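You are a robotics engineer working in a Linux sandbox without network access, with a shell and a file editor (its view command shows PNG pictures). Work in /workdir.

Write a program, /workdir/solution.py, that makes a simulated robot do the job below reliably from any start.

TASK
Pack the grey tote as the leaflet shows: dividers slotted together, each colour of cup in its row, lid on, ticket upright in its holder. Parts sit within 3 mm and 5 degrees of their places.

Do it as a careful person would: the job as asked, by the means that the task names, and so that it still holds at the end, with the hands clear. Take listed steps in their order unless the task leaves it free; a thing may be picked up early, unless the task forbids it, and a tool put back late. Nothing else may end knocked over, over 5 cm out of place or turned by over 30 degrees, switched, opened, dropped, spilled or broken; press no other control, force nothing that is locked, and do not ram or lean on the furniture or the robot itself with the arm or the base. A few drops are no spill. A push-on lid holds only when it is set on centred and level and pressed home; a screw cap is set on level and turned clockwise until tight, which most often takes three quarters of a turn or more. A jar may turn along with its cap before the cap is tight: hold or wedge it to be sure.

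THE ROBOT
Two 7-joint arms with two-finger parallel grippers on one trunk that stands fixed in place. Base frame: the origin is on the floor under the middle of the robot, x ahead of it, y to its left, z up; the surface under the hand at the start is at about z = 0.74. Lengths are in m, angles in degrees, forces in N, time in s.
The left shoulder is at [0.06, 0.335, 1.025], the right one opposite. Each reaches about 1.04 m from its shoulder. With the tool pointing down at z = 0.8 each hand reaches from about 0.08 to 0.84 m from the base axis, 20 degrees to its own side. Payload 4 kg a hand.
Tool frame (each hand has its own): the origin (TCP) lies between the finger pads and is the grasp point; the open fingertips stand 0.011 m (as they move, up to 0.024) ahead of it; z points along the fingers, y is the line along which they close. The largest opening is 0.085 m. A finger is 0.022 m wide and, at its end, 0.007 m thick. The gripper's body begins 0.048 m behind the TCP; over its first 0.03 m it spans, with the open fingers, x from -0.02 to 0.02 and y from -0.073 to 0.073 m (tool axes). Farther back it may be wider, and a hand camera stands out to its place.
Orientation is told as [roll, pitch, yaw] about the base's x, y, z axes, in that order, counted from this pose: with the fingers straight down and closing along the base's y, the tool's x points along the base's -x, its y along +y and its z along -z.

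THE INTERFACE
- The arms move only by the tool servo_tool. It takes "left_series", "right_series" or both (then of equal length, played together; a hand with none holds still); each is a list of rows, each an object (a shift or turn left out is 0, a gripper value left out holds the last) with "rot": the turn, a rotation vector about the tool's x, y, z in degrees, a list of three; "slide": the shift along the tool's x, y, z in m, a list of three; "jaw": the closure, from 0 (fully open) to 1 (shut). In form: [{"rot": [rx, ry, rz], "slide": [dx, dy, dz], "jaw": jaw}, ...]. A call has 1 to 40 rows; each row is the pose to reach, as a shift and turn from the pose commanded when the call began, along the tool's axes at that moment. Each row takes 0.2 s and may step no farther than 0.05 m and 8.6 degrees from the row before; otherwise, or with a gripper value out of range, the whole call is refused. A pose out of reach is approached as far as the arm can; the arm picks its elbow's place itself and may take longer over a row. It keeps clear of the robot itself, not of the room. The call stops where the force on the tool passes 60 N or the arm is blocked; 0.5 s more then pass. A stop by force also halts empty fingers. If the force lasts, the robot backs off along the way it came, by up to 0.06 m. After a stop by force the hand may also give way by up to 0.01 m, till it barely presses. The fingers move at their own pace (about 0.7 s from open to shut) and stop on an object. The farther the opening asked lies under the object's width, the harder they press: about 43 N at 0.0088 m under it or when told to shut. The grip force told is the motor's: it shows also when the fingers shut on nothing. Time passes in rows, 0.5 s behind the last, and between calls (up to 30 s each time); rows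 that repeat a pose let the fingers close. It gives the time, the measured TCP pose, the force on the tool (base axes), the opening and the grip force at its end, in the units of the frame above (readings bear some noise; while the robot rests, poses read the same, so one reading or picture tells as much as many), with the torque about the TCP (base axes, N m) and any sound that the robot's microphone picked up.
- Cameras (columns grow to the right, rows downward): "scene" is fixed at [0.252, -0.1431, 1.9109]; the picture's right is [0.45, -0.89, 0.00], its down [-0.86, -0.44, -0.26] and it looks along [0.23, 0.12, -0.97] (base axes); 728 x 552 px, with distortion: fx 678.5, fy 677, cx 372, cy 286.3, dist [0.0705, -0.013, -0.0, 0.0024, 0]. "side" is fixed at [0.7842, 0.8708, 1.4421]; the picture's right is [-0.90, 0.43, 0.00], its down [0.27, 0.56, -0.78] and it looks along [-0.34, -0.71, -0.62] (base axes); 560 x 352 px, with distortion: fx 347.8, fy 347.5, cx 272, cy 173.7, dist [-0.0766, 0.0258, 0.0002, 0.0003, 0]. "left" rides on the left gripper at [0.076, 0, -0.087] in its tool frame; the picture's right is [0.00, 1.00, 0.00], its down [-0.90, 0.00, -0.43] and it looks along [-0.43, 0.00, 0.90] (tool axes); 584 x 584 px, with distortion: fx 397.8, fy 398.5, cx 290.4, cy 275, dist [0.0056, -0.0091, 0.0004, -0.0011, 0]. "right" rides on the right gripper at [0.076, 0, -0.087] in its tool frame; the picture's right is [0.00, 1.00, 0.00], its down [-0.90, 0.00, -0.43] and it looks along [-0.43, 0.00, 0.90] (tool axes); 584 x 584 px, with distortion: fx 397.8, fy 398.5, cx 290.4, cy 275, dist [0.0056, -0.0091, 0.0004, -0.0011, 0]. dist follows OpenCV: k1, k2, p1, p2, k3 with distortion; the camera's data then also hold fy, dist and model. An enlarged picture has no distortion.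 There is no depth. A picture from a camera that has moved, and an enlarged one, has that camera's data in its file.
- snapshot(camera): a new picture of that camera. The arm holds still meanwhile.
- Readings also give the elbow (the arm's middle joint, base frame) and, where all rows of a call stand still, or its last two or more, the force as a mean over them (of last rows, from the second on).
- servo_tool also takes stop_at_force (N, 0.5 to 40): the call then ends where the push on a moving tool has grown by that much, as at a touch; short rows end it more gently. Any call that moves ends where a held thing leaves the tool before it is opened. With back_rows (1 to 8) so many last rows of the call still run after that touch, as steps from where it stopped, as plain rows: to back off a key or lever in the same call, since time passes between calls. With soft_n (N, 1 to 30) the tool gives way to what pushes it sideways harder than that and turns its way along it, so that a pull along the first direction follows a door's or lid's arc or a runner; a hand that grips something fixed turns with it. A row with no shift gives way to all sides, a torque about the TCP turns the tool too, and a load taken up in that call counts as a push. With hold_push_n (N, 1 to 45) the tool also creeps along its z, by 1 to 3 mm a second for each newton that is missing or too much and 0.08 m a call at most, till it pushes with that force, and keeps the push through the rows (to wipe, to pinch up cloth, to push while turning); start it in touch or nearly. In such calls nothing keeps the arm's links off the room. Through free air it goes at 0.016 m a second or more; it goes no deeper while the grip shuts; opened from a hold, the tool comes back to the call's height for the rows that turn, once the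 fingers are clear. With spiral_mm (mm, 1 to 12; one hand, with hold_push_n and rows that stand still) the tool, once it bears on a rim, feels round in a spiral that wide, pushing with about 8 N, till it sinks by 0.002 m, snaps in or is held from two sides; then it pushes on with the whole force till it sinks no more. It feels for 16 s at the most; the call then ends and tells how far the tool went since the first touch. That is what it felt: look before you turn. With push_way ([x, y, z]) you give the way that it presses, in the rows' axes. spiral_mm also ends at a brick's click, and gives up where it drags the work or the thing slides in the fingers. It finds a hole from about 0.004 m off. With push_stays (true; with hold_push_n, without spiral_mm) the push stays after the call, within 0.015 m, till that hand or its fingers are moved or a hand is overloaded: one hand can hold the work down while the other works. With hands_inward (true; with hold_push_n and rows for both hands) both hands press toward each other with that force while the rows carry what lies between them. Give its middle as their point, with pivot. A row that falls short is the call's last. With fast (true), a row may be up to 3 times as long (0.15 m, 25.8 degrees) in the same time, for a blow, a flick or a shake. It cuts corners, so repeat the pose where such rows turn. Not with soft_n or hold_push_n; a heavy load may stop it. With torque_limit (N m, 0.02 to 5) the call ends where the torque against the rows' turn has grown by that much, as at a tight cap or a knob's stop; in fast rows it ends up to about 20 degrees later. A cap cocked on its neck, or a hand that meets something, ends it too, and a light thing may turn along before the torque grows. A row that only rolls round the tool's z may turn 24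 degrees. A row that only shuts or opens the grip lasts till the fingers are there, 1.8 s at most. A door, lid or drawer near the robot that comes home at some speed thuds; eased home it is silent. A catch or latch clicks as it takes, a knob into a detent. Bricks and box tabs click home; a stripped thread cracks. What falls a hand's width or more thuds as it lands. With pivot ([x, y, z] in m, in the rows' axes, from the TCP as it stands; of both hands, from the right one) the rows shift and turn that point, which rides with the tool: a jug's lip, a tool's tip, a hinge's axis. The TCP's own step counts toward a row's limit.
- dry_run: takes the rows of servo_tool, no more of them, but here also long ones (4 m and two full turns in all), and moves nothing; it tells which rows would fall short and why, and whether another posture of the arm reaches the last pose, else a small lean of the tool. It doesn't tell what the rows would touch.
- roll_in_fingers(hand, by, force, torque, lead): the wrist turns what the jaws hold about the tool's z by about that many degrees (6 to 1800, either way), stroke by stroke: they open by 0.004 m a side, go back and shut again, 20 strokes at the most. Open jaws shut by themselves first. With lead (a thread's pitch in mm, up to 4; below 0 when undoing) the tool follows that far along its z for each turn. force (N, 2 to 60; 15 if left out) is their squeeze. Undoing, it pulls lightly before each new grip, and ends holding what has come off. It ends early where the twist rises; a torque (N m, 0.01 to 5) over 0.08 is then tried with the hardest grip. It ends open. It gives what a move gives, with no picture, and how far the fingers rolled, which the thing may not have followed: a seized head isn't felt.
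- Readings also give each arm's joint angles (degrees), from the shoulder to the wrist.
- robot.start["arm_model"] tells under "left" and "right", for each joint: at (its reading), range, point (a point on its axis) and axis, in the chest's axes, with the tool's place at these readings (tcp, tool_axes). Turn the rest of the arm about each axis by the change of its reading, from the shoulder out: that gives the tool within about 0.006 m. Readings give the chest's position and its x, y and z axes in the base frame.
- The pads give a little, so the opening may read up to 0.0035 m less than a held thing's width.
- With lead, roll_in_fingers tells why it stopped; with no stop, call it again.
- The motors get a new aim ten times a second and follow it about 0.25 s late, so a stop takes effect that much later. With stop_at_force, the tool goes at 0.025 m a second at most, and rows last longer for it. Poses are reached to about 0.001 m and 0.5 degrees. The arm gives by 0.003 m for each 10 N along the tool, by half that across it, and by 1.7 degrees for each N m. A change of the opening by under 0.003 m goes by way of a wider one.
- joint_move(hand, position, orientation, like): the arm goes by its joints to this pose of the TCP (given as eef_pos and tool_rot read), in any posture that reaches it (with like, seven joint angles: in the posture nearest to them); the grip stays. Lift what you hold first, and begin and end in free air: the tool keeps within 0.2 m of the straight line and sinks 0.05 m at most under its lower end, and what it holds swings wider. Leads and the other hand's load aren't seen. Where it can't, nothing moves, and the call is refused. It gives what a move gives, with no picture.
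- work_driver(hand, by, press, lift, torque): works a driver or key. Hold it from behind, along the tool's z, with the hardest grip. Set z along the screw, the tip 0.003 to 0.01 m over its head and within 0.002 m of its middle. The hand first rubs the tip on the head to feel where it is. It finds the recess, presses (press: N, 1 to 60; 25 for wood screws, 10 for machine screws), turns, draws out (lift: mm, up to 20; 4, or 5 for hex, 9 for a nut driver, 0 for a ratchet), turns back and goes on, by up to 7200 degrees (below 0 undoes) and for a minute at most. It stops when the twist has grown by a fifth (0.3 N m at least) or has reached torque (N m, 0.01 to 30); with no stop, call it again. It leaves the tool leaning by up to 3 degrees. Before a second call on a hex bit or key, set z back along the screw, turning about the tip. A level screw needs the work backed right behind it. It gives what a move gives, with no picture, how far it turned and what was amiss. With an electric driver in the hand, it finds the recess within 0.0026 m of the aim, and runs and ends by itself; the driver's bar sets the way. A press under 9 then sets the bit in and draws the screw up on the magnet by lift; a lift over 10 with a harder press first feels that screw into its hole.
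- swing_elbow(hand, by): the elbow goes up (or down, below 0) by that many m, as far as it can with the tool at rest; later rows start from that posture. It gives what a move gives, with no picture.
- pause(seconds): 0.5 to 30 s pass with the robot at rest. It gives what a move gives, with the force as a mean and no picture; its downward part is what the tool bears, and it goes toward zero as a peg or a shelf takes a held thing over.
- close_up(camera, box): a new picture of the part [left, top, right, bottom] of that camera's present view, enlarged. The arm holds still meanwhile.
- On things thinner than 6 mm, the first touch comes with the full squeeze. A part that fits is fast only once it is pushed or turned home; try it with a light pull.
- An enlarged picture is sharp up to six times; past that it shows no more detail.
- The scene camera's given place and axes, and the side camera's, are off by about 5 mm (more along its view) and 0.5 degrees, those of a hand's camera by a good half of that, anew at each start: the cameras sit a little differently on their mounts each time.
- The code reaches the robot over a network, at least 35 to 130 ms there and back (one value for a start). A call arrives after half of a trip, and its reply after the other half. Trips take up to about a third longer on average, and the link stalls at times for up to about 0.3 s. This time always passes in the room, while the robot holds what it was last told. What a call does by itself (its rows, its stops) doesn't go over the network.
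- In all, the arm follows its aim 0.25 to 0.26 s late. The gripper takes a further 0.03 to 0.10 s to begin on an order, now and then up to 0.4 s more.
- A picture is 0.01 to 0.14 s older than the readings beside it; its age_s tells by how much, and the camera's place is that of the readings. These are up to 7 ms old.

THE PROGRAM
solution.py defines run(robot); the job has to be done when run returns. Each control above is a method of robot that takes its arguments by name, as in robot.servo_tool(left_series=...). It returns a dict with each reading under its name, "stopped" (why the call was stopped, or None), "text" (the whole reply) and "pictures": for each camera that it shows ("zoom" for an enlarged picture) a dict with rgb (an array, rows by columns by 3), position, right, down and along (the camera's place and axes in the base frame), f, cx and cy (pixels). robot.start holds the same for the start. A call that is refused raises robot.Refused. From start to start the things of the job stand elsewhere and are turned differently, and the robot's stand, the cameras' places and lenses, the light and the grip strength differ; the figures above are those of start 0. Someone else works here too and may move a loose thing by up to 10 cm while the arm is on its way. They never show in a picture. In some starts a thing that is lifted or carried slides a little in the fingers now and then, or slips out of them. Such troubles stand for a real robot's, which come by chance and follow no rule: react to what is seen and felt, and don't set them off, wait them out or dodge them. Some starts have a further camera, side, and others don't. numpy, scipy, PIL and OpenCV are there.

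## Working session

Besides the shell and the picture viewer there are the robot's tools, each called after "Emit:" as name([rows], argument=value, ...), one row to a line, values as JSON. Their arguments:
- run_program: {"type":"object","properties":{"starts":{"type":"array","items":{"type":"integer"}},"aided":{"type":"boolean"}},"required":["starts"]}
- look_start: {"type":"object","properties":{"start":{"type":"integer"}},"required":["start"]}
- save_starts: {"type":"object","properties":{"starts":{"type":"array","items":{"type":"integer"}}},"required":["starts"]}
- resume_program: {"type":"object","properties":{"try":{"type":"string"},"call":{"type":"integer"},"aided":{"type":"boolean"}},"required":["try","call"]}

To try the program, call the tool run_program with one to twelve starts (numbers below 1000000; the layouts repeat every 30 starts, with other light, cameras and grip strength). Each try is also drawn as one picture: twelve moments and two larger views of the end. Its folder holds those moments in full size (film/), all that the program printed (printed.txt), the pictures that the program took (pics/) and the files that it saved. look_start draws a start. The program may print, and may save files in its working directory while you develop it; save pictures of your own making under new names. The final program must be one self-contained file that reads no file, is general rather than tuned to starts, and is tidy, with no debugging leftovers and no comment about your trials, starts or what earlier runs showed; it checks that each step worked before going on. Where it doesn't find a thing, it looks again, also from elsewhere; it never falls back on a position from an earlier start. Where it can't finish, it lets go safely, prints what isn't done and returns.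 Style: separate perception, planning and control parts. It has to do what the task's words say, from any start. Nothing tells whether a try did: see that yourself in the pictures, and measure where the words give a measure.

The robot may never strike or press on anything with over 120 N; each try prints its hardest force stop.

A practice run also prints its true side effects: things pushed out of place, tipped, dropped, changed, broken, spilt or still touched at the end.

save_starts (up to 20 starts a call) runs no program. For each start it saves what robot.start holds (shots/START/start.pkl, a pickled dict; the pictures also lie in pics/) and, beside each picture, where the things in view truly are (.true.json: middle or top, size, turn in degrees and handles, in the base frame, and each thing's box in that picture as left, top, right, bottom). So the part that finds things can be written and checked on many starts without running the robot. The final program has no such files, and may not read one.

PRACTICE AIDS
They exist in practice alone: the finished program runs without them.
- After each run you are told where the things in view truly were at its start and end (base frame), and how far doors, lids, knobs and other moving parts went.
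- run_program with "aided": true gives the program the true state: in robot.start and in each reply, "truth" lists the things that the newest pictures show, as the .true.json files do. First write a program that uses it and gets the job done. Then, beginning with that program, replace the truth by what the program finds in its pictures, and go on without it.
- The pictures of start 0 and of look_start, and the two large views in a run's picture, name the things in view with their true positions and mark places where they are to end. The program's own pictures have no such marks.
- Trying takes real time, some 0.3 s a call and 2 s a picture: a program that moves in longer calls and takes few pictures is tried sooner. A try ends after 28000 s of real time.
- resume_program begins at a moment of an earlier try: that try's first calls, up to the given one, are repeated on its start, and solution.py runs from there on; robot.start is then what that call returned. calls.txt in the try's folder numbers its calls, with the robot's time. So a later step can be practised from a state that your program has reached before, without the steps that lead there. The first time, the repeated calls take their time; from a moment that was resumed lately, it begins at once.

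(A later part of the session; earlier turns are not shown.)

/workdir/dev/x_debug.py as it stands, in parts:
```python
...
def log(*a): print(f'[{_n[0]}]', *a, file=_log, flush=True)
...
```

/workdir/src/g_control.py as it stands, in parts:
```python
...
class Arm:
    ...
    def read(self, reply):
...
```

Emit:
run_program(starts=[120,121,122,123,125,126,127,128,129,130,131,132])

```text
start 120: the program ran to its end; ended at 1026 s after 715 calls; force stops 0; side effects: none; picture: runs/016_start120/film.png
truly, at the start (base frame, m): grey tote middle [0.485, 0.059, 0.769], turned 96.0 degrees; long divider middle [0.467, 0.365, 0.766], turned -90.0 degrees; long divider middle [0.493, 0.365, 0.766], turned -90.0 degrees; short divider middle [0.388, 0.403, 0.766], turned -90.0 degrees; short divider middle [0.414, 0.403, 0.766], turned -90.0 degrees; short divider middle [0.44, 0.365, 0.766], turned -90.0 degrees; white tasting cup middle [0.552, -0.121, 0.763], turned -129.0 degrees; white tasting cup middle [0.507, -0.217, 0.771], turned 5.0 degrees; white tasting cup middle [0.575, -0.385, 0.771], turned 126.0 degrees; white tasting cup middle [0.856, -0.349, 0.763], turned 29.0 degrees; green tasting cup middle [0.369, -0.372, 0.763], turned -11.0 degrees; green tasting cup middle [0.404, -0.179, 0.771], turned -128.0 degrees; green tasting cup middle [0.697, -0.125, 0.763], turned -164.0 degrees; green tasting cup middle [0.499, -0.386, 0.771], turned 173.0 degrees; blue tasting cup middle [0.577, -0.218, 0.771], turned 44.0 degrees; blue tasting cup middle [0.66, -0.495, 0.763], turned -99.0 degrees
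truly, at the end (base frame, m): grey tote middle [0.486, 0.059, 0.769], turned 96.0 degrees; long divider middle [0.512, 0.062, 0.762], turned 96.0 degrees; long divider middle [0.454, 0.056, 0.762], turned 96.0 degrees; short divider middle [0.477, 0.116, 0.762], turned -174.0 degrees; short divider middle [0.489, 0.001, 0.762], turned -174.0 degrees; short divider middle [0.483, 0.059, 0.762], turned -174.0 degrees; white tasting cup middle [0.537, 0.095, 0.767], turned -123.0 degrees; white tasting cup middle [0.549, -0.02, 0.767], turned 34.0 degrees; white tasting cup middle [0.544, 0.035, 0.767], turned 176.0 degrees; white tasting cup middle [0.531, 0.151, 0.767], turned 36.0 degrees; green tasting cup middle [0.474, 0.146, 0.767], turned 15.0 degrees; green tasting cup middle [0.481, 0.088, 0.767], turned -122.0 degrees; green tasting cup middle [0.486, 0.029, 0.767], turned -136.0 degrees; green tasting cup middle [0.493, -0.027, 0.767], turned -135.0 degrees; blue tasting cup middle [0.429, 0.024, 0.767], turned 72.0 degrees; blue tasting cup middle [0.434, -0.033, 0.767], turned -49.0 degrees
a green cup: the green cup is not in the fingers
the ticket: the tote does not stay in place
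The tote is packed.

start 121: the program ran to its end; ended at 1205 s after 647 calls; force stops 0; side effects: tote blue broken; picture: runs/016_start121/film.png
truly, at the start (base frame, m): grey tote middle [0.587, -0.019, 0.769], turned 25.0 degrees; long divider middle [0.523, 0.353, 0.766], turned -89.0 degrees; long divider middle [0.549, 0.353, 0.766], turned -89.0 degrees; short divider middle [0.443, 0.389, 0.766], turned -89.0 degrees; short divider middle [0.469, 0.39, 0.766], turned -89.0 degrees; short divider middle [0.496, 0.352, 0.766], turned -89.0 degrees; white tasting cup middle [0.52, -0.528, 0.761], turned 15.0 degrees; white tasting cup middle [0.443, -0.539, 0.763], turned -74.0 degrees; white tasting cup middle [0.663, -0.24, 0.771], turned -73.0 degrees; white tasting cup middle [0.727, -0.528, 0.761], turned 12.0 degrees; green tasting cup middle [0.572, -0.238, 0.771], turned -16.0 degrees; green tasting cup middle [0.685, -0.416, 0.771], turned -32.0 degrees; green tasting cup middle [0.641, -0.497, 0.763], turned 144.0 degrees; green tasting cup middle [0.492, -0.176, 0.761], turned 1.0 degrees; blue tasting cup middle [0.556, -0.356, 0.771], turned -14.0 degrees; blue tasting cup middle [0.824, -0.336, 0.761], turned 104.0 degrees
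truly, at the end (base frame, m): grey tote middle [0.589, -0.015, 0.769], turned 25.0 degrees; long divider middle [0.576, 0.015, 0.762], turned -155.0 degrees; long divider middle [0.601, -0.038, 0.762], turned -155.0 degrees; short divider middle [0.641, 0.013, 0.762], turned 115.0 degrees; short divider middle [0.536, -0.036, 0.762], turned 115.0 degrees; short divider middle [0.589, -0.012, 0.762], turned 115.0 degrees; white tasting cup middle [0.52, -0.528, 0.761], turned 15.0 degrees; white tasting cup middle [0.443, -0.539, 0.763], turned -74.0 degrees; white tasting cup middle [0.663, -0.24, 0.771], turned -73.0 degrees; white tasting cup middle [0.727, -0.528, 0.761], turned 12.0 degrees; green tasting cup middle [0.572, -0.238, 0.771], turned -16.0 degrees; green tasting cup middle [0.685, -0.416, 0.771], turned -32.0 degrees; green tasting cup middle [0.641, -0.497, 0.763], turned 144.0 degrees; green tasting cup middle [0.492, -0.176, 0.761], turned 1.0 degrees; blue tasting cup middle [0.485, 0.004, 0.767], turned 32.0 degrees; blue tasting cup middle [0.57, -0.381, 0.769], turned -117.0 degrees
a blue cup: the blue cup is not in the fingers
a blue cup: the blue cup is no longer where it was
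a blue cup: no arm can bring a blue cup to its place
a blue cup: no arm can bring a blue cup to its place
a blue cup: no arm can bring a blue cup to its place
a blue cup: no arm can bring a blue cup to its place
a blue cup: no arm can bring a blue cup to its place
a blue cup: no arm can bring a blue cup to its place
Not done: a blue cup, a blue cup, a green cup, a green cup, a green cup, a green cup, a white cup, a white cup, a white cup, a white cup, the check of the cups, the lid, the ticket

start 122: the program ran to its end; ended at 1529 s after 994 calls; force stops 0; side effects: tote ticket on the floor; picture: runs/016_start122/film.png
truly, at the start (base frame, m): grey tote middle [0.605, 0.057, 0.769], turned -102.0 degrees; long divider middle [0.52, 0.371, 0.766], turned -90.0 degrees; long divider middle [0.547, 0.371, 0.766], turned -90.0 degrees; short divider middle [0.44, 0.408, 0.766], turned -90.0 degrees; short divider middle [0.467, 0.408, 0.766], turned -90.0 degrees; short divider middle [0.494, 0.371, 0.766], turned -90.0 degrees; white tasting cup middle [0.705, -0.411, 0.771], turned -27.0 degrees; white tasting cup middle [0.534, -0.125, 0.761], turned 4.0 degrees; white tasting cup middle [0.446, 0.001, 0.763], turned -168.0 degrees; white tasting cup middle [0.541, -0.492, 0.763], turned -169.0 degrees; green tasting cup middle [0.636, -0.144, 0.763], turned 29.0 degrees; green tasting cup middle [0.625, -0.269, 0.771], turned 31.0 degrees; green tasting cup middle [0.559, -0.382, 0.771], turned 142.0 degrees; green tasting cup middle [0.459, -0.196, 0.771], turned -149.0 degrees; blue tasting cup middle [0.48, -0.421, 0.771], turned 2.0 degrees; blue tasting cup middle [0.707, -0.126, 0.763], turned 4.0 degrees
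truly, at the end (base frame, m): grey tote middle [0.609, 0.052, 0.769], turned -102.0 degrees; long divider middle [0.641, 0.045, 0.762], turned 78.0 degrees; long divider middle [0.584, 0.057, 0.762], turned 78.0 degrees; short divider middle [0.6, -0.005, 0.762], turned 168.0 degrees; short divider middle [0.625, 0.108, 0.762], turned 168.0 degrees; short divider middle [0.612, 0.052, 0.762], turned 168.0 degrees; white tasting cup middle [0.538, -0.022, 0.767], turned 30.0 degrees; white tasting cup middle [0.575, 0.148, 0.767], turned -161.0 degrees; white tasting cup middle [0.551, 0.036, 0.767], turned -6.0 degrees; green tasting cup middle [0.607, 0.023, 0.767], turned 168.0 degrees; green tasting cup middle [0.63, 0.135, 0.767], turned 144.0 degrees; green tasting cup middle [0.619, 0.08, 0.767], turned -46.0 degrees; green tasting cup middle [0.595, -0.032, 0.767], turned -10.0 degrees; blue tasting cup middle [0.664, 0.011, 0.767], turned 169.0 degrees; blue tasting cup middle [0.688, 0.124, 0.767], turned 86.0 degrees; blue tasting cup middle [0.674, 0.068, 0.767], turned -117.0 degrees
a blue cup: the blue cup is not on the fingers
a green cup: the green cup is not on the fingers
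the ticket: the ticket does not go in
the ticket: the ticket is no longer where it was
the ticket: the tote does not stay in place
the ticket: the ticket is no longer where it was
the ticket: the ticket is no longer where it was
the ticket: the ticket is no longer where it was
Not done: the ticket

start 123: the program ran to its end; ended at 15 s after 9 calls; force stops 0; side effects: none; picture: runs/016_start123/film.png
truly, at the start (base frame, m): grey tote middle [0.566, -0.041, 0.769], turned -17.0 degrees; long divider middle [0.602, 0.313, 0.766], turned -94.0 degrees; long divider middle [0.629, 0.312, 0.766], turned -94.0 degrees; short divider middle [0.525, 0.356, 0.766], turned -94.0 degrees; short divider middle [0.552, 0.354, 0.766], turned -94.0 degrees; short divider middle [0.576, 0.315, 0.766], turned -94.0 degrees; white tasting cup middle [0.421, -0.266, 0.763], turned -87.0 degrees; white tasting cup middle [0.495, -0.42, 0.771], turned 161.0 degrees; white tasting cup middle [0.514, -0.588, 0.761], turned 11.0 degrees; white tasting cup middle [0.619, -0.573, 0.763], turned -66.0 degrees; green tasting cup middle [0.654, -0.341, 0.771], turned 152.0 degrees; green tasting cup middle [0.733, -0.592, 0.763], turned -172.0 degrees; green tasting cup middle [0.754, -0.482, 0.771], turned 60.0 degrees; green tasting cup middle [0.886, -0.372, 0.763], turned 68.0 degrees; blue tasting cup middle [0.636, -0.442, 0.771], turned 64.0 degrees; blue tasting cup middle [0.511, -0.242, 0.763], turned 103.0 degrees
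truly, at the end (base frame, m): grey tote middle [0.566, -0.041, 0.769], turned -17.0 degrees; long divider middle [0.602, 0.313, 0.766], turned -94.0 degrees; long divider middle [0.629, 0.312, 0.766], turned -94.0 degrees; short divider middle [0.525, 0.356, 0.766], turned -94.0 degrees; short divider middle [0.552, 0.354, 0.766], turned -94.0 degrees; short divider middle [0.576, 0.315, 0.766], turned -94.0 degrees; white tasting cup middle [0.421, -0.266, 0.763], turned -87.0 degrees; white tasting cup middle [0.495, -0.42, 0.771], turned 161.0 degrees; white tasting cup middle [0.514, -0.588, 0.761], turned 11.0 degrees; white tasting cup middle [0.619, -0.573, 0.763], turned -66.0 degrees; green tasting cup middle [0.654, -0.341, 0.771], turned 152.0 degrees; green tasting cup middle [0.733, -0.592, 0.763], turned -172.0 degrees; green tasting cup middle [0.754, -0.482, 0.771], turned 60.0 degrees; green tasting cup middle [0.886, -0.372, 0.763], turned 68.0 degrees; blue tasting cup middle [0.636, -0.442, 0.771], turned 64.0 degrees; blue tasting cup middle [0.511, -0.242, 0.763], turned 103.0 degrees
the first look round: the right arm has no clear way
the first look round: the right arm has no clear way
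the first look round: the right arm has no clear way
the first look round: the right arm has no clear way
the first look round: the right arm has no clear way
the first look round: the right arm has no clear way
parking: the right arm has no clear way
Not done: the first look round, a long divider, a long divider, a short divider, a short divider, a short divider, a blue cup, a blue cup, a blue cup, a blue cup, a green cup, a green cup, a green cup, a green cup, a white cup, a white cup, a white cup, a white cup, the check of the cups, the lid, the ticket

start 125: the program ran to its end; ended at 970 s after 499 calls; force stops 0; side effects: none; picture: runs/016_start125/film.png
truly, at the start (base frame, m): grey tote middle [0.6, 0.063, 0.769], turned -168.0 degrees; long divider middle [0.584, 0.352, 0.766], turned -90.0 degrees; long divider middle [0.611, 0.352, 0.766], turned -90.0 degrees; short divider middle [0.505, 0.39, 0.766], turned -90.0 degrees; short divider middle [0.531, 0.39, 0.766], turned -90.0 degrees; short divider middle [0.558, 0.352, 0.766], turned -90.0 degrees; white tasting cup middle [0.52, -0.481, 0.763], turned -111.0 degrees; white tasting cup middle [0.656, -0.487, 0.763], turned 173.0 degrees; white tasting cup middle [0.509, -0.215, 0.771], turned 91.0 degrees; white tasting cup middle [0.793, -0.476, 0.763], turned -53.0 degrees; green tasting cup middle [0.455, -0.301, 0.761], turned -92.0 degrees; green tasting cup middle [0.789, -0.327, 0.771], turned -71.0 degrees; green tasting cup middle [0.563, -0.379, 0.771], turned -169.0 degrees; green tasting cup middle [0.785, -0.134, 0.763], turned -23.0 degrees; blue tasting cup middle [0.55, -0.114, 0.763], turned 145.0 degrees; blue tasting cup middle [0.788, 0.039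, 0.763], turned 74.0 degrees
truly, at the end (base frame, m): grey tote middle [0.599, 0.065, 0.769], turned -167.0 degrees; long divider middle [0.593, 0.09, 0.762], turned -167.0 degrees; long divider middle [0.606, 0.034, 0.762], turned -167.0 degrees; short divider middle [0.6, 0.062, 0.762], turned 103.0 degrees; short divider middle [0.543, 0.049, 0.762], turned 103.0 degrees; short divider middle [0.656, 0.076, 0.762], turned 103.0 degrees; white tasting cup middle [0.52, -0.481, 0.763], turned -111.0 degrees; white tasting cup middle [0.656, -0.487, 0.763], turned 173.0 degrees; white tasting cup middle [0.509, -0.215, 0.771], turned 91.0 degrees; white tasting cup middle [0.793, -0.476, 0.763], turned -53.0 degrees; green tasting cup middle [0.601, -0.232, 0.769], turned -123.0 degrees; green tasting cup middle [0.684, 0.081, 0.767], turned -13.0 degrees; green tasting cup middle [0.629, 0.068, 0.767], turned -65.0 degrees; green tasting cup middle [0.569, 0.057, 0.767], turned 13.0 degrees; blue tasting cup middle [0.641, 0.013, 0.767], turned -157.0 degrees; blue tasting cup middle [0.529, -0.013, 0.767], turned -7.0 degrees
a blue cup: the fingers missed the blue cup
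a blue cup: the blue cup is no longer where it was
a green cup: the green cup is no longer where it was
a green cup: the green cup is no longer where it was
a green cup: the green cup is no longer where it was
a green cup: the left arm did not get there: None
a green cup: the green cup is no longer where it was
a green cup: the left arm did not get there: None
Not done: a green cup, a white cup, a white cup, a white cup, a white cup, the check of the cups, the lid, the ticket

start 126: the program ran to its end; ended at 1201 s after 747 calls; force stops 0; side effects: none; picture: runs/016_start126/film.png
truly, at the start (base frame, m): grey tote middle [0.687, -0.044, 0.769], turned 79.0 degrees; long divider middle [0.568, 0.267, 0.766], turned -91.0 degrees; long divider middle [0.595, 0.266, 0.766], turned -91.0 degrees; short divider middle [0.489, 0.306, 0.766], turned -91.0 degrees; short divider middle [0.516, 0.305, 0.766], turned -91.0 degrees; short divider middle [0.542, 0.267, 0.766], turned -91.0 degrees; white tasting cup middle [0.688, -0.294, 0.771], turned 31.0 degrees; white tasting cup middle [0.847, -0.589, 0.763], turned 78.0 degrees; white tasting cup middle [0.946, -0.404, 0.763], turned 86.0 degrees; white tasting cup middle [0.554, -0.39, 0.771], turned 160.0 degrees; green tasting cup middle [0.523, -0.113, 0.763], turned -54.0 degrees; green tasting cup middle [0.698, -0.589, 0.763], turned -62.0 degrees; green tasting cup middle [0.566, -0.475, 0.771], turned -142.0 degrees; green tasting cup middle [0.87, -0.44, 0.763], turned -99.0 degrees; blue tasting cup middle [0.507, -0.221, 0.763], turned 65.0 degrees; blue tasting cup middle [0.47, -0.494, 0.763], turned -85.0 degrees
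truly, at the end (base frame, m): grey tote middle [0.693, -0.048, 0.769], turned 79.0 degrees; long divider middle [0.718, -0.053, 0.762], turned -101.0 degrees; long divider middle [0.661, -0.042, 0.762], turned -101.0 degrees; short divider middle [0.678, -0.104, 0.762], turned 169.0 degrees; short divider middle [0.701, 0.009, 0.762], turned -11.0 degrees; short divider middle [0.69, -0.047, 0.762], turned -11.0 degrees; white tasting cup middle [0.729, -0.143, 0.767], turned 110.0 degrees; white tasting cup middle [0.752, -0.031, 0.767], turned 162.0 degrees; white tasting cup middle [0.762, 0.027, 0.767], turned -132.0 degrees; white tasting cup middle [0.739, -0.086, 0.767], turned -119.0 degrees; green tasting cup middle [0.684, -0.076, 0.767], turned -64.0 degrees; green tasting cup middle [0.695, -0.019, 0.767], turned 17.0 degrees; green tasting cup middle [0.673, -0.133, 0.767], turned -109.0 degrees; green tasting cup middle [0.706, 0.038, 0.767], turned 114.0 degrees; blue tasting cup middle [0.616, -0.121, 0.767], turned 78.0 degrees; blue tasting cup middle [0.627, -0.065, 0.767], turned -51.0 degrees
a white cup: the white cup is no longer where it was
the lid: the lid slipped out of the fingers
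The tote is packed.

start 127: the program ran to its end; ended at 1315 s after 691 calls; force stops 0; side effects: none; picture: runs/016_start127/film.png
truly, at the start (base frame, m): grey tote middle [0.52, 0.07, 0.769], turned -90.0 degrees; long divider middle [0.423, 0.412, 0.766], turned -87.0 degrees; long divider middle [0.45, 0.413, 0.766], turned -87.0 degrees; short divider middle [0.342, 0.446, 0.766], turned -87.0 degrees; short divider middle [0.368, 0.447, 0.766], turned -87.0 degrees; short divider middle [0.397, 0.411, 0.766], turned -87.0 degrees; white tasting cup middle [0.368, -0.027, 0.763], turned 5.0 degrees; white tasting cup middle [0.497, -0.337, 0.771], turned 44.0 degrees; white tasting cup middle [0.595, -0.17, 0.771], turned 38.0 degrees; white tasting cup middle [0.679, -0.398, 0.763], turned 11.0 degrees; green tasting cup middle [0.477, -0.1, 0.763], turned -161.0 degrees; green tasting cup middle [0.653, -0.01, 0.763], turned 179.0 degrees; green tasting cup middle [0.587, -0.289, 0.771], turned 60.0 degrees; green tasting cup middle [0.771, -0.187, 0.763], turned -119.0 degrees; blue tasting cup middle [0.307, -0.229, 0.761], turned 84.0 degrees; blue tasting cup middle [0.501, -0.43, 0.763], turned 112.0 degrees
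truly, at the end (base frame, m): grey tote middle [0.521, 0.067, 0.769], turned -90.0 degrees; long divider middle [0.495, 0.068, 0.762], turned 90.0 degrees; long divider middle [0.553, 0.067, 0.762], turned 90.0 degrees; short divider middle [0.524, 0.009, 0.762], turned 180.0 degrees; short divider middle [0.524, 0.125, 0.762], turned 180.0 degrees; short divider middle [0.524, 0.067, 0.762], turned 180.0 degrees; white tasting cup middle [0.466, -0.019, 0.767], turned 139.0 degrees; white tasting cup middle [0.466, 0.038, 0.767], turned -136.0 degrees; white tasting cup middle [0.467, 0.153, 0.767], turned -165.0 degrees; green tasting cup middle [0.525, 0.096, 0.767], turned -160.0 degrees; green tasting cup middle [0.524, 0.038, 0.767], turned -92.0 degrees; green tasting cup middle [0.525, 0.154, 0.767], turned -145.0 degrees; green tasting cup middle [0.523, -0.019, 0.767], turned 85.0 degrees; blue tasting cup middle [0.582, -0.019, 0.767], turned -68.0 degrees; blue tasting cup middle [0.583, 0.095, 0.767], turned -68.0 degrees; blue tasting cup middle [0.583, 0.038, 0.767], turned 80.0 degrees
a blue cup: the blue cup is no longer where it was
the ticket: the ticket is no longer where it was
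the ticket: the ticket is not in the fingers
the ticket: the ticket is no longer where it was
the ticket: the ticket is no longer where it was
the ticket: the ticket is no longer where it was
the ticket: the ticket is no longer where it was
Not done: the ticket

start 128: the program ran to its end; ended at 1187 s after 697 calls; force stops 0; side effects: none; picture: runs/016_start128/film.png
truly, at the start (base frame, m): grey tote middle [0.531, 0.003, 0.769], turned -146.0 degrees; long divider middle [0.424, 0.315, 0.766], turned -87.0 degrees; long divider middle [0.451, 0.317, 0.766], turned -87.0 degrees; short divider middle [0.343, 0.348, 0.766], turned -87.0 degrees; short divider middle [0.369, 0.35, 0.766], turned -87.0 degrees; short divider middle [0.398, 0.314, 0.766], turned -87.0 degrees; white tasting cup middle [0.554, -0.185, 0.771], turned 146.0 degrees; white tasting cup middle [0.75, -0.288, 0.763], turned 88.0 degrees; white tasting cup middle [0.34, -0.003, 0.763], turned 96.0 degrees; white tasting cup middle [0.502, -0.358, 0.771], turned -86.0 degrees; green tasting cup middle [0.35, -0.218, 0.771], turned 24.0 degrees; green tasting cup middle [0.568, -0.317, 0.771], turned 16.0 degrees; green tasting cup middle [0.746, -0.379, 0.763], turned 110.0 degrees; green tasting cup middle [0.466, -0.228, 0.771], turned -99.0 degrees; blue tasting cup middle [0.359, -0.397, 0.771], turned -57.0 degrees; blue tasting cup middle [0.306, -0.298, 0.761], turned 74.0 degrees
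truly, at the end (base frame, m): grey tote middle [0.532, -0.001, 0.769], turned -146.0 degrees; long divider middle [0.518, 0.02, 0.762], turned 34.0 degrees; long divider middle [0.55, -0.028, 0.762], turned 34.0 degrees; short divider middle [0.486, -0.036, 0.762], turned -56.0 degrees; short divider middle [0.583, 0.028, 0.762], turned -56.0 degrees; short divider middle [0.534, -0.003, 0.762], turned -56.0 degrees; white tasting cup middle [0.526, 0.06, 0.767], turned -112.0 degrees; white tasting cup middle [0.429, -0.004, 0.767], turned 168.0 degrees; white tasting cup middle [0.477, 0.028, 0.767], turned 130.0 degrees; white tasting cup middle [0.573, 0.092, 0.767], turned 38.0 degrees; green tasting cup middle [0.462, -0.052, 0.767], turned 123.0 degrees; green tasting cup middle [0.605, 0.044, 0.767], turned 117.0 degrees; green tasting cup middle [0.51, -0.019, 0.767], turned -126.0 degrees; green tasting cup middle [0.558, 0.012, 0.767], turned 2.0 degrees; blue tasting cup middle [0.542, -0.068, 0.767], turned 44.0 degrees; blue tasting cup middle [0.494, -0.1, 0.767], turned 71.0 degrees
a blue cup: the blue cup is not in the fingers
a blue cup: no arm can bring a blue cup to its place
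a green cup: the green cup is not in the fingers
the ticket: the ticket is no longer where it was
The tote is packed.

start 129: the program ran to its end; ended at 1003 s after 523 calls; force stops 0; side effects: none; picture: runs/016_start129/film.png
truly, at the start (base frame, m): grey tote middle [0.631, 0.148, 0.769], turned 170.0 degrees; long divider middle [0.531, 0.463, 0.766], turned -93.0 degrees; long divider middle [0.558, 0.462, 0.766], turned -93.0 degrees; short divider middle [0.454, 0.505, 0.766], turned -93.0 degrees; short divider middle [0.48, 0.504, 0.766], turned -93.0 degrees; short divider middle [0.505, 0.465, 0.766], turned -93.0 degrees; white tasting cup middle [0.719, -0.112, 0.771], turned 74.0 degrees; white tasting cup middle [0.69, -0.379, 0.763], turned -25.0 degrees; white tasting cup middle [0.451, 0.146, 0.763], turned 90.0 degrees; white tasting cup middle [0.9, -0.236, 0.763], turned 76.0 degrees; green tasting cup middle [0.584, -0.006, 0.761], turned -1.0 degrees; green tasting cup middle [0.628, -0.112, 0.771], turned -2.0 degrees; green tasting cup middle [0.708, -0.278, 0.771], turned 105.0 degrees; green tasting cup middle [0.824, -0.177, 0.763], turned 12.0 degrees; blue tasting cup middle [0.472, -0.315, 0.771], turned 152.0 degrees; blue tasting cup middle [0.436, 0.03, 0.763], turned 66.0 degrees
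truly, at the end (base frame, m): grey tote middle [0.629, 0.142, 0.769], turned 170.0 degrees; long divider middle [0.634, 0.166, 0.762], turned 170.0 degrees; long divider middle [0.624, 0.109, 0.762], turned 170.0 degrees; short divider middle [0.686, 0.128, 0.762], turned 80.0 degrees; short divider middle [0.571, 0.148, 0.762], turned 80.0 degrees; short divider middle [0.629, 0.138, 0.762], turned 80.0 degrees; white tasting cup middle [0.719, -0.112, 0.771], turned 74.0 degrees; white tasting cup middle [0.69, -0.379, 0.763], turned -25.0 degrees; white tasting cup middle [0.451, 0.146, 0.763], turned 90.0 degrees; white tasting cup middle [0.9, -0.236, 0.763], turned 76.0 degrees; green tasting cup middle [0.584, -0.006, 0.761], turned -1.0 degrees; green tasting cup middle [0.714, 0.124, 0.767], turned 30.0 degrees; green tasting cup middle [0.657, 0.133, 0.767], turned -169.0 degrees; green tasting cup middle [0.601, 0.145, 0.767], turned -7.0 degrees; blue tasting cup middle [0.532, 0.096, 0.767], turned -174.0 degrees; blue tasting cup middle [0.703, 0.067, 0.767], turned 169.0 degrees
a green cup: the green cup is no longer where it was
a green cup: the green cup is no longer where it was
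a green cup: the green cup is no longer where it was
a green cup: the green cup is no longer where it was
a green cup: the left arm did not get there: None
a green cup: the green cup is no longer where it was
Not done: a green cup, a white cup, a white cup, a white cup, a white cup, the check of the cups, the lid, the ticket

start 130: the program ran to its end; ended at 16 s after 9 calls; force stops 0; side effects: none; picture: runs/016_start130/film.png
truly, at the start (base frame, m): grey tote middle [0.494, -0.051, 0.769], turned 78.0 degrees; long divider middle [0.469, 0.265, 0.766], turned -86.0 degrees; long divider middle [0.496, 0.267, 0.766], turned -86.0 degrees; short divider middle [0.387, 0.297, 0.766], turned -86.0 degrees; short divider middle [0.414, 0.299, 0.766], turned -86.0 degrees; short divider middle [0.443, 0.263, 0.766], turned -86.0 degrees; white tasting cup middle [0.433, -0.307, 0.771], turned -13.0 degrees; white tasting cup middle [0.779, -0.405, 0.761], turned -89.0 degrees; white tasting cup middle [0.7, -0.326, 0.771], turned 103.0 degrees; white tasting cup middle [0.589, -0.409, 0.771], turned 110.0 degrees; green tasting cup middle [0.686, -0.244, 0.771], turned -131.0 degrees; green tasting cup middle [0.526, -0.291, 0.771], turned 162.0 degrees; green tasting cup middle [0.768, -0.529, 0.763], turned 111.0 degrees; green tasting cup middle [0.653, -0.053, 0.763], turned 173.0 degrees; blue tasting cup middle [0.44, -0.469, 0.771], turned -90.0 degrees; blue tasting cup middle [0.369, -0.329, 0.763], turned 91.0 degrees
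truly, at the end (base frame, m): grey tote middle [0.494, -0.051, 0.769], turned 78.0 degrees; long divider middle [0.469, 0.265, 0.766], turned -86.0 degrees; long divider middle [0.496, 0.267, 0.766], turned -86.0 degrees; short divider middle [0.387, 0.297, 0.766], turned -86.0 degrees; short divider middle [0.414, 0.299, 0.766], turned -86.0 degrees; short divider middle [0.443, 0.263, 0.766], turned -86.0 degrees; white tasting cup middle [0.433, -0.307, 0.771], turned -13.0 degrees; white tasting cup middle [0.779, -0.405, 0.761], turned -89.0 degrees; white tasting cup middle [0.7, -0.326, 0.771], turned 103.0 degrees; white tasting cup middle [0.589, -0.409, 0.771], turned 110.0 degrees; green tasting cup middle [0.686, -0.244, 0.771], turned -131.0 degrees; green tasting cup middle [0.526, -0.291, 0.771], turned 162.0 degrees; green tasting cup middle [0.768, -0.529, 0.763], turned 111.0 degrees; green tasting cup middle [0.653, -0.053, 0.763], turned 173.0 degrees; blue tasting cup middle [0.44, -0.469, 0.771], turned -90.0 degrees; blue tasting cup middle [0.369, -0.329, 0.763], turned 91.0 degrees
the first look round: the right arm has no clear way
the first look round: the right arm has no clear way
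the first look round: the right arm has no clear way
the first look round: the right arm has no clear way
the first look round: the right arm has no clear way
the first look round: the right arm has no clear way
parking: the right arm has no clear way
Not done: the first look round, a long divider, a long divider, a short divider, a short divider, a short divider, a blue cup, a blue cup, a blue cup, a blue cup, a green cup, a green cup, a green cup, a green cup, a white cup, a white cup, a white cup, a white cup, the check of the cups, the lid, the ticket

start 131: the program ran to its end; ended at 528 s after 233 calls; force stops 0; side effects: none; picture: runs/016_start131/film.png
truly, at the start (base frame, m): grey tote middle [0.706, -0.049, 0.769], turned -178.0 degrees; long divider middle [0.577, 0.325, 0.766], turned -94.0 degrees; long divider middle [0.604, 0.323, 0.766], turned -94.0 degrees; short divider middle [0.501, 0.368, 0.766], turned -94.0 degrees; short divider middle [0.527, 0.366, 0.766], turned -94.0 degrees; short divider middle [0.551, 0.327, 0.766], turned -94.0 degrees; white tasting cup middle [0.532, -0.144, 0.763], turned -119.0 degrees; white tasting cup middle [0.731, -0.585, 0.763], turned 158.0 degrees; white tasting cup middle [0.711, -0.498, 0.771], turned 179.0 degrees; white tasting cup middle [0.973, -0.426, 0.763], turned -126.0 degrees; green tasting cup middle [0.506, -0.329, 0.771], turned 107.0 degrees; green tasting cup middle [0.64, -0.466, 0.771], turned 55.0 degrees; green tasting cup middle [0.744, -0.229, 0.763], turned -176.0 degrees; green tasting cup middle [0.651, -0.336, 0.771], turned -12.0 degrees; blue tasting cup middle [0.553, -0.584, 0.763], turned -71.0 degrees; blue tasting cup middle [0.878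, -0.413, 0.761], turned 95.0 degrees
truly, at the end (base frame, m): grey tote middle [0.71, -0.052, 0.769], turned -178.0 degrees; long divider middle [0.709, -0.026, 0.762], turned -178.0 degrees; long divider middle [0.711, -0.085, 0.762], turned -178.0 degrees; short divider middle [0.71, -0.055, 0.762], turned -88.0 degrees; short divider middle [0.528, 0.366, 0.766], turned -94.0 degrees; short divider middle [0.552, 0.326, 0.766], turned -94.0 degrees; white tasting cup middle [0.532, -0.144, 0.763], turned -119.0 degrees; white tasting cup middle [0.731, -0.585, 0.763], turned 158.0 degrees; white tasting cup middle [0.711, -0.498, 0.771], turned 179.0 degrees; white tasting cup middle [0.973, -0.426, 0.763], turned -126.0 degrees; green tasting cup middle [0.506, -0.329, 0.771], turned 107.0 degrees; green tasting cup middle [0.64, -0.466, 0.771], turned 55.0 degrees; green tasting cup middle [0.744, -0.229, 0.763], turned -176.0 degrees; green tasting cup middle [0.651, -0.336, 0.771], turned -12.0 degrees; blue tasting cup middle [0.553, -0.584, 0.763], turned -71.0 degrees; blue tasting cup middle [0.878, -0.413, 0.761], turned 95.0 degrees
a short divider: no arm can bring a short divider to its place
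a short divider: no arm can bring a short divider to its place
a short divider: no arm can bring a short divider to its place
a short divider: no arm can bring a short divider to its place
a short divider: no arm can bring a short divider to its place
a short divider: no arm can bring a short divider to its place
Not done: a short divider, a short divider, a blue cup, a blue cup, a blue cup, a blue cup, a green cup, a green cup, a green cup, a green cup, a white cup, a white cup, a white cup, a white cup, the check of the cups, the lid, the ticket

start 132: the program ran to its end; ended at 436 s after 314 calls; force stops 0; side effects: none; picture: runs/016_start132/film.png
truly, at the start (base frame, m): grey tote middle [0.577, 0.201, 0.769], turned 1.0 degrees; long divider middle [0.479, 0.514, 0.766], turned -94.0 degrees; long divider middle [0.506, 0.512, 0.766], turned -94.0 degrees; short divider middle [0.403, 0.558, 0.766], turned -94.0 degrees; short divider middle [0.429, 0.556, 0.766], turned -94.0 degrees; short divider middle [0.453, 0.516, 0.766], turned -94.0 degrees; white tasting cup middle [0.89, -0.253, 0.763], turned -39.0 degrees; white tasting cup middle [0.441, -0.391, 0.763], turned -26.0 degrees; white tasting cup middle [0.561, 0.012, 0.763], turned -49.0 degrees; white tasting cup middle [0.631, -0.025, 0.761], turned -178.0 degrees; green tasting cup middle [0.723, -0.352, 0.763], turned -62.0 degrees; green tasting cup middle [0.821, -0.162, 0.763], turned 130.0 degrees; green tasting cup middle [0.62, -0.199, 0.771], turned 74.0 degrees; green tasting cup middle [0.698, -0.026, 0.763], turned -93.0 degrees; blue tasting cup middle [0.499, -0.146, 0.771], turned 44.0 degrees; blue tasting cup middle [0.561, -0.297, 0.771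], turned -135.0 degrees
truly, at the end (base frame, m): grey tote middle [0.561, 0.253, 0.769], turned -11.0 degrees; long divider middle [0.567, 0.285, 0.762], turned 169.0 degrees; long divider middle [0.505, 0.513, 0.766], turned -94.0 degrees; short divider middle [0.402, 0.559, 0.766], turned -95.0 degrees; short divider middle [0.428, 0.557, 0.766], turned -95.0 degrees; short divider middle [0.452, 0.517, 0.766], turned -95.0 degrees; white tasting cup middle [0.89, -0.253, 0.763], turned -39.0 degrees; white tasting cup middle [0.441, -0.391, 0.763], turned -26.0 degrees; white tasting cup middle [0.561, 0.012, 0.763], turned -49.0 degrees; white tasting cup middle [0.631, -0.025, 0.761], turned -178.0 degrees; green tasting cup middle [0.723, -0.352, 0.763], turned -62.0 degrees; green tasting cup middle [0.821, -0.162, 0.763], turned 130.0 degrees; green tasting cup middle [0.62, -0.199, 0.771], turned 74.0 degrees; green tasting cup middle [0.698, -0.026, 0.763], turned -93.0 degrees; blue tasting cup middle [0.499, -0.146, 0.771], turned 44.0 degrees; blue tasting cup middle [0.561, -0.297, 0.771], turned -135.0 degrees
a long divider: the long divider does not go in
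a long divider: the long divider does not go in
a long divider: the fingers missed the long divider
a long divider: the fingers missed the long divider
a long divider: the fingers missed the long divider
a long divider: the fingers missed the long divider
Not done: a long divider, a short divider, a short divider, a short divider, a blue cup, a blue cup, a blue cup, a blue cup, a green cup, a green cup, a green cup, a green cup, a white cup, a white cup, a white cup, a white cup, the check of the cups, the lid, the ticket
```

```bash
cd /workdir && cat > dev/ctx.sh <<'E'
#!/bin/bash
# usage: dev/ctx.sh run start pattern before after [nth]
f=/workdir/runs/$1_start$2/log.txt; n=$(grep -n -- "$3" $f | sed -n "${6:-1}p" | cut -d: -f1)
sed -n "$((n-$4)),$((n+$5))p" $f | sed 's/stopped in row/row/; s/ (left hand)//; s/ (right hand)//; s/the force on the tool changed.*asked/force/; s/; the commanded pose.*\( SOUND\)/\1/; s/; the commanded.*//; s/stop_at_force/saf/; s/    servo/ s/' | cut -c1-${W:-130}
E
chmod +x dev/ctx.sh; echo 121; dev/ctx.sh 016 121 SETBACK 12 6; echo 120; dev/ctx.sh 016 120 SETBACK 9 3;  echo 128; dev/ctx.sh 016 128 SETBACK 8 2; echo; dev/ctx.sh 016 128 "SETBACK.*green" 8 2; grep -h SOUND runs/016*/log.txt | cut -c1-220 | head
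```

```text
121
[197] STEP a blue cup t=496 cpu=36
[197] TAKE blue cup [ 420.3 -351.2  740.8] yaw 0.0 tilt 0.0 right cost 1.29 free 0.0 pitch -0
[198] s r 11  [ 422.5 -351.5  855.4] w0.0 el6 F [-0.2 -0.5  0.5]  
[199]    look 42 r pack/fill/take
[199] MEASURE blue cup [ 420.1 -350.9  740.5] yaw 0.0 tilt 0.0 shift [-0.2  0.3 -0.3]
[200] s r 4  [ 419.8 -351.7  817.9] w0.0 el6 F [ 0.5 -0.3  0.5]  
[201] s r 1  [ 419.7 -351.7  817.8] w0.0 el6 F [-0.5 -0.2  0.1]  
[202] s r 1  [ 420.8 -350.5  818. ] w0.0 el6 F [-0.2 -0.2 -0.7]  
[203] s r 2 {'saf': 6} [ 420.2 -351.2  786. ] w0.0 el5 F [-0.7 -0.2  0.4]  
[203] LOWER left 1.1
[204] s r 1  [ 420.4 -351.5  787. ] w15.1 el5 F [ 0.  -1.2  2.7]  
[205] s r 8  [ 419.9 -352.5  874.8] w16.4 el5 F [ 0.7  0.5 -0.6]  
[205] SETBACK take the blue cup is not in the fingers
[205] REGROUP the blue cup is not in the fingers
[206] s r 1  [ 419.9 -352.5  874.4] w0.0 el6 F [-0.8 -0.2  0.1]  SOUND heard: crash, thud
[206] TAKE blue cup [ 420.1 -350.9  740.5] yaw 0.0 tilt 0.0 right cost 1.30 free 0.0 pitch -0
[207] s r 4  [ 420.  -351.   854.7] w0.0 el8 F [ 0.2 -0.2  0.6]  
[208]    look 43 r pack/fill/take
[209] s r 12  [ 360.6 -379.8  980.8] w0.0 el1 F [-0.4 -0.7  0.1]  
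120
128
[245] s r 3  [ 361.6 -399.   829.2] w0.0 el5 F [-0.3 -0.3 -0.4]  
[246] s r 1  [ 361.5 -399.   829.2] w0.0 el4 F [0.5 0.5 0.1]  
[247] s r 1  [ 360.7 -398.8  829.2] w0.0 el4 F [-1.3  0.8  0.8]  
[248] s r 2 {'saf': 6} [ 360.2 -399.   796.6] w0.0 el4 F [0.4 0.6 0.1]  
[248] LOWER left -0.6
[249] s r 1  [ 360.3 -398.9  796.9] w0.0 el4 F [-0.1 -0.2 -0.5]  
[250] s r 1  [ 360.4 -398.4  797.4] w15.2 el4 F [-0.4  0.9  1.6]  
[251] s r 7  [ 360.5 -398.2  874.5] w16.1 el4 F [ 0.4 -0.3 -1.2]  
[251] SETBACK take the blue cup is not in the fingers
[251] REGROUP the blue cup is not in the fingers
[252] s r 1  [ 360.6 -398.2  874.3] w0.0 el4 F [0.3 0.4 0.8]  

[474]    look 89 r pack/fill/take
[474] MEASURE green cup [ 352.  -218.8  752.6] yaw 0.0 tilt 0.0 shift [1.7 0.  3.8]
[475] s r 3  [ 351.7 -219.1  828.9] w0.0 el6 F [-0.9  0.1  0.3]  
[476] s r 2 {'saf': 6} [ 352.4 -219.6  797.6] w0.0 el6 F [ 0.3  0.1 -0.4]  
[476] LOWER left 0.6
[477] s r 1  [ 352.3 -218.7  797.9] w0.0 el6 F [-0.4 -0.6 -1. ]  
[478] s r 1  [ 352.2 -218.6  797.1] w15.3 el5 F [-1.5  0.4  0.5]  
[479] s r 7  [ 352.6 -219.1  874.5] w16.1 el5 F [-0.2  0.  -0.5]  
[479] SETBACK take the green cup is not in the fingers
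[479] REGROUP the green cup is not in the fingers
[480] s r 1  [ 352.7 -218.9  874.3] w0.1 el5 F [ 0.   0.6 -0.6]  
[417]    servo r 1  [475.9 142.9 875.3] w0.0 el10 F [-0.2 -1.   0.4]  SOUND heard: thud
[206]    servo r 1  [ 419.9 -352.5  874.4] w0.0 el6 F [-0.8 -0.2  0.1]  SOUND heard: crash, thud
[542]    servo r 1  [595.5 -31.5 875.9] w0.0 el11 F [ 0.3 -0.6 -0.5]  SOUND heard: thud
[909]    servo l 12  [423.8 253.4 925.3] w14.1 el7 F [-0.3 -0.6  0.3]  SOUND heard: thud
[645]    servo l 16  [768.4 254.6 940.9] w5.8 el6 F [-0.8 -0.7 -0.4] STOP stopped in row 8 (left hand): the held thing left the tool; the commanded p SOUND heard: thudsed: invalid option -- '9'
Usage: sed [OPTION]... {script-only-if-no-other-script} [input-file]...

  -n, --quiet, --silent
                 suppress automatic printing of pattern space
      --debug
                 annotate program execution
  -e script, --expression=script
                 add the script to the commands to be executed
  -f script-file, --file=script-file
                 add the contents of script-file to the commands to be executed
  --follow-symlinks
                 follow symlinks when processing in place
  -i[SUFFIX], --in-place[=SUFFIX]
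                 edit files in place (makes backup if SUFFIX supplied)
  -l N, --line-length=N
                 specify the desired line-wrap length for the 'l' command
  --posix
                 disable all GNU extensions.
  -E, -r, --regexp-extended
                 use extended regular expressions in the script
                 (for portability use POSIX -E).
  -s, --separate
                 consider files as separate rather than as a single,
                 continuous long stream.
      --sandbox
                 operate in sandbox mode (disable e/r/w commands).
  -u, --unbuffered
                 load minimal amounts of data from the input files and flush
                 the output buffers more often
  -z, --null-data
                 separate lines by NUL characters
      --help     display this help and exit
      --version  output version information and exit

If no -e, --expression, -f, or --file option is given, then the first
non-option argument is taken as the sed script to interpret.  All
remaining arguments are names of input files; if no input files are
specified, then the standard input is read.

GNU sed home page: <https://www.gnu.org/software/sed/>.
General help using GNU software: <https://www.gnu.org/gethelp/>.
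```

```bash
cd /workdir && cat > /tmp/w.py <<'E'
import re,glob
for f in sorted(glob.glob('runs/016*/log.txt')):
    L=open(f).read().split('\n'); out=[]
    for i,l in enumerate(L):
        if 'TAKE' in l and 'cup' in l and 'free 0.0 ' in l:
            pitch=l.split()[-1]; ws=[]; held=''
            for m in L[i+1:i+60]:
                if 'TAKE' in m or 'STEP' in m or 'REGROUP' in m: break
                w=re.search(r' w([\d.]+) ',m)
                if w and 3<float(w[1])<20: ws.append(float(w[1]))
                if 'HELD' in m: held=re.sub(r'\s+',' ',m.split('HELD')[1]).replace('[ ','[').split(); held=held[2] if len(held)>2 else 'None'
            if ws: out.append(f'p{pitch} {ws[0]}>{ws[-1]} z{held}')
    print(f[9:17],' | '.join(out))
E
python3 /tmp/w.py; ls runs/011_start1 runs/012_start2; cat runs/011_start1/printed.txt | cut -c1-160 | head -50
```

```text
start120 p-0 12.4>15.3 z0.8 | p-0 13.9>15.7 z0.1 | p-0 14.1>15.5 z0.3 | p-0 14.0>15.7 z-0. | p-0 14.6>15.4 z-0.4 | p-0 15.0>15.4 z0.6 | p-0 14.9>15.5 z-0.3 | p-0 15.4>16.1 z | p-0 14.6>15.6 z-0.7 | p-0 14.5>15.8 z0. | p-0 14.8>15.5 z-0.2 | p-0 14.7>15.5 z0.1 | p16 13.1>14.8 z-0.4
start121 p-0 11.9>15.6 z-0.5 | p-0 15.1>16.4 z | p16 12.3>13.8 z-0.5
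start122 p16 12.3>14.2 z-0.9 | p8 13.8>14.4 z-0.7 | p-0 13.9>15.2 z-0.3 | p-0 13.7>14.3 zNone | p-0 14.3>15.0 z-1.1 | p-0 13.7>15.3 z-0.3 | p16 11.8>13.8 z-0. | p-0 14.3>15.7 z-2.6 | p-0 13.9>15.0 z-0.1 | p-0 13.5>14.6 z-1. | p-0 14.0>15.6 z-2.3 | p-0 14.9>15.6 zNone | p-0 14.6>15.7 z-2.1 | p-0 13.8>14.7 z-0.7 | p-0 13.8>15.2 z-1.2 | p-0 14.7>15.7 z-0.5 | p-0 13.7>15.0 z-0.4 | p-0 13.4>14.4 z0.3 | p-0 14.1>14.7 z-0.7
start123 
start125 p8 11.9>16.7 z | p8 13.7>15.0 z0.4 | p-0 13.5>15.0 z-0.7 | p-0 14.3>15.1 z-0.2 | p16 10.5>11.2 z0.9 | p16 12.0>13.5 z-0.6 | p-0 13.2>14.4 z0.2 | p16 12.4>13.6 z-1.4
start126 p-0 12.0>14.0 z-0.3 | p-0 13.2>14.6 z-0.3 | p-0 13.3>14.2 z-0.2 | p-0 13.1>14.1 z0.5 | p8 12.8>13.2 z0.2 | p-0 13.2>14.0 z0.5 | p-0 13.0>14.3 z-0.7 | p8 12.7>14.0 z-1.7 | p16 10.5>11.6 z0.3 | p-0 13.3>14.3 z-0.1 | p8 13.2>15.0 z-0.6 | p16 12.6>13.5 z-0.7 | p16 13.4>13.1 z-0.8
start127 p8 12.0>11.7 z0.5 | p-0 12.9>13.9 z-1. | p-0 12.5>12.5 z1.3 | p-0 13.1>13.1 z0. | p-0 13.0>13.2 z-0.5 | p-0 12.8>13.2 z-0.4 | p-0 13.8>14.9 z-1.4 | p-16 11.0>11.4 z0.2 | p-0 13.1>13.4 z0.1 | p-0 12.7>12.7 z-0. | p-0 13.1>13.8 z-1. | p-0 12.7>13.3 z-0.2
start128 p-0 12.0>13.7 z1.4 | p-0 13.1>14.9 z-0.6 | p-0 15.2>16.1 z | p-0 13.2>14.3 z0.2 | p-0 13.2>14.6 z0.1 | p-0 13.2>14.2 z1. | p-0 13.3>14.7 z-0.7 | p-0 13.2>14.6 z-0.3 | p-0 15.3>16.1 z | p-0 13.2>14.4 z-0.1 | p-0 13.2>14.1 z-0.2 | p-0 13.5>14.9 z-0.4 | p-0 13.3>14.0 z0.4 | p-0 13.6>14.5 z0.5
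start129 p8 12.4>13.5 z-0.7 | p8 11.0>11.5 z0.8 | p-0 12.8>12.8 z0.9 | p-0 14.3>15.6 z-0.7 | p8 13.0>14.1 z-0.5 | p16 10.1>11.5 z2.1 | p-0 13.2>14.0 z-0.2 | p16 11.3>11.6 z0.7
start130 
start131 
start132 
runs/011_start1:
calls.txt
film
film.png
pics
printed.txt
solution.py

runs/012_start2:
calls.txt
film
film.png
pics
printed.txt
solution.py
long [0.3 1.7 0.5] [0.  0.1 0. ] | pause [0.3 1.6 0.8] [0. 0. 0.] | zero [0.3 1.6 0.7] [0. 0. 0.] | 
long+2 [-1.3  0.5  1.4] [0. 0. 0.] | zero [-1.4  0.4  1.3] [0.  0.1 0. ] | zero [-1.3  0.4  1.3] [0. 0. 0.] | 
s0.0005 [-0.8 -0.5  1.5] [0. 0. 0.] | s0.002 [-0.5 -0.2  0.3] [0.  0.1 0. ] | s0.005 [-0.8 -0.4  0.1] [0.  0.1 0. ] | 
s0.0005 [-0.6 -1.4 -0.2] [0. 0. 0.] | s0.002 [ 0.1 -1.  -0.3] [0.  0.1 0. ] | s0.005 [ 0.5 -1.   0.2] [0.  0.1 0. ] | 
s0.0005 [-0.1 -1.1  0.2] [0. 0. 0.] | s0.002 [ 0.  -1.2  0.5] [0.  0.1 0. ] | s0.005 [ 0.6 -0.6  0.7] [0.1 0.1 0. ] | 
s0.01 [ 0.3 -0.2  0.3] [0.  0.1 0. ] | s0.02 [ 0.1 -1.5 -0.9] [-0.1  0.1 -0. ] | s0.04 [ 0.  -3.3 -1. ] [-0.1  0.1 -0. ] | 
s0.01 [ 0.2 -3.3 -0.5] [ 0.1 -0.   0. ] | s0.02 [ 1.1 -1.8  0.2] [0.1 0.  0.1] | s0.04 [ 0.6 -1.4  1.8] [0.2 0.  0.1] | 
slow0.01 [-1.2 -0.7  0.7] [0. 0. 0.] | slow0.02 [0.8 0.2 0.1] [0.  0.1 0. ] | slow0.04 [0.  0.3 0.4] [0.  0.1 0. ] | 
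slow0.01 [ 0.2  0.2 -0.3] [0. 0. 0.] | slow0.02 [-0.5 -0.5 -0.4] [0. 0. 0.] | slow0.04 [-0.7  0.8  1.5] [ 0.1 -0.   0. ] | 
f0.01 [-1.6  0.1  1.3] [0.  0.1 0. ] | f0.02 [-0.5  0.7  0.2] [0. 0. 0.] | f0.04 [-1.2  1.3  2. ] [0. 0. 0.] | 
f0.01 [-1.   0.4  0.6] [0.  0.1 0. ] | f0.02 [-1.  -0.4 -0.3] [0.  0.1 0. ] | f0.04 [-1.2 -0.1 -0.5] [0.  0.1 0. ] | 
jaw [-1.1 -0.4 -0.1] [0. 0. 0.] | jaw [-1.1 -0.4 -0. ] [0. 0. 0.] | jaw [-1.1 -0.4 -0. ] [0. 0. 0.] | 
Traceback (most recent call last):
  File "solution.py", line 74, in run
    pic=robot.snapshot(camera='right'); rep('snap',pic); print(np.round(pic['pictures']['right']['position']-(A.p+A.R@CAM),4))
                                        ~~~^^^^^^^^^^^^
  File "solution.py", line 53, in rep
    A.sync(d); print(tag,np.round((A.p-Cp)*1000,1),np.round(Rot.from_matrix(A.R@CR.T).as_rotvec(degrees=True),2),end=' | ')
    ~~~~~~^^^
  File "solution.py", line 16, in sync
    s.last=d; s.p=np.array(d[s.side+'_eef_pos'],float); s.R=rpy(*d[s.side+'_tool_rot']); s.q=d[s.side+'_joint angles']
                           ~^^^^^^^^^^^^^^^^^^^
KeyError: 'right_eef_pos'
```

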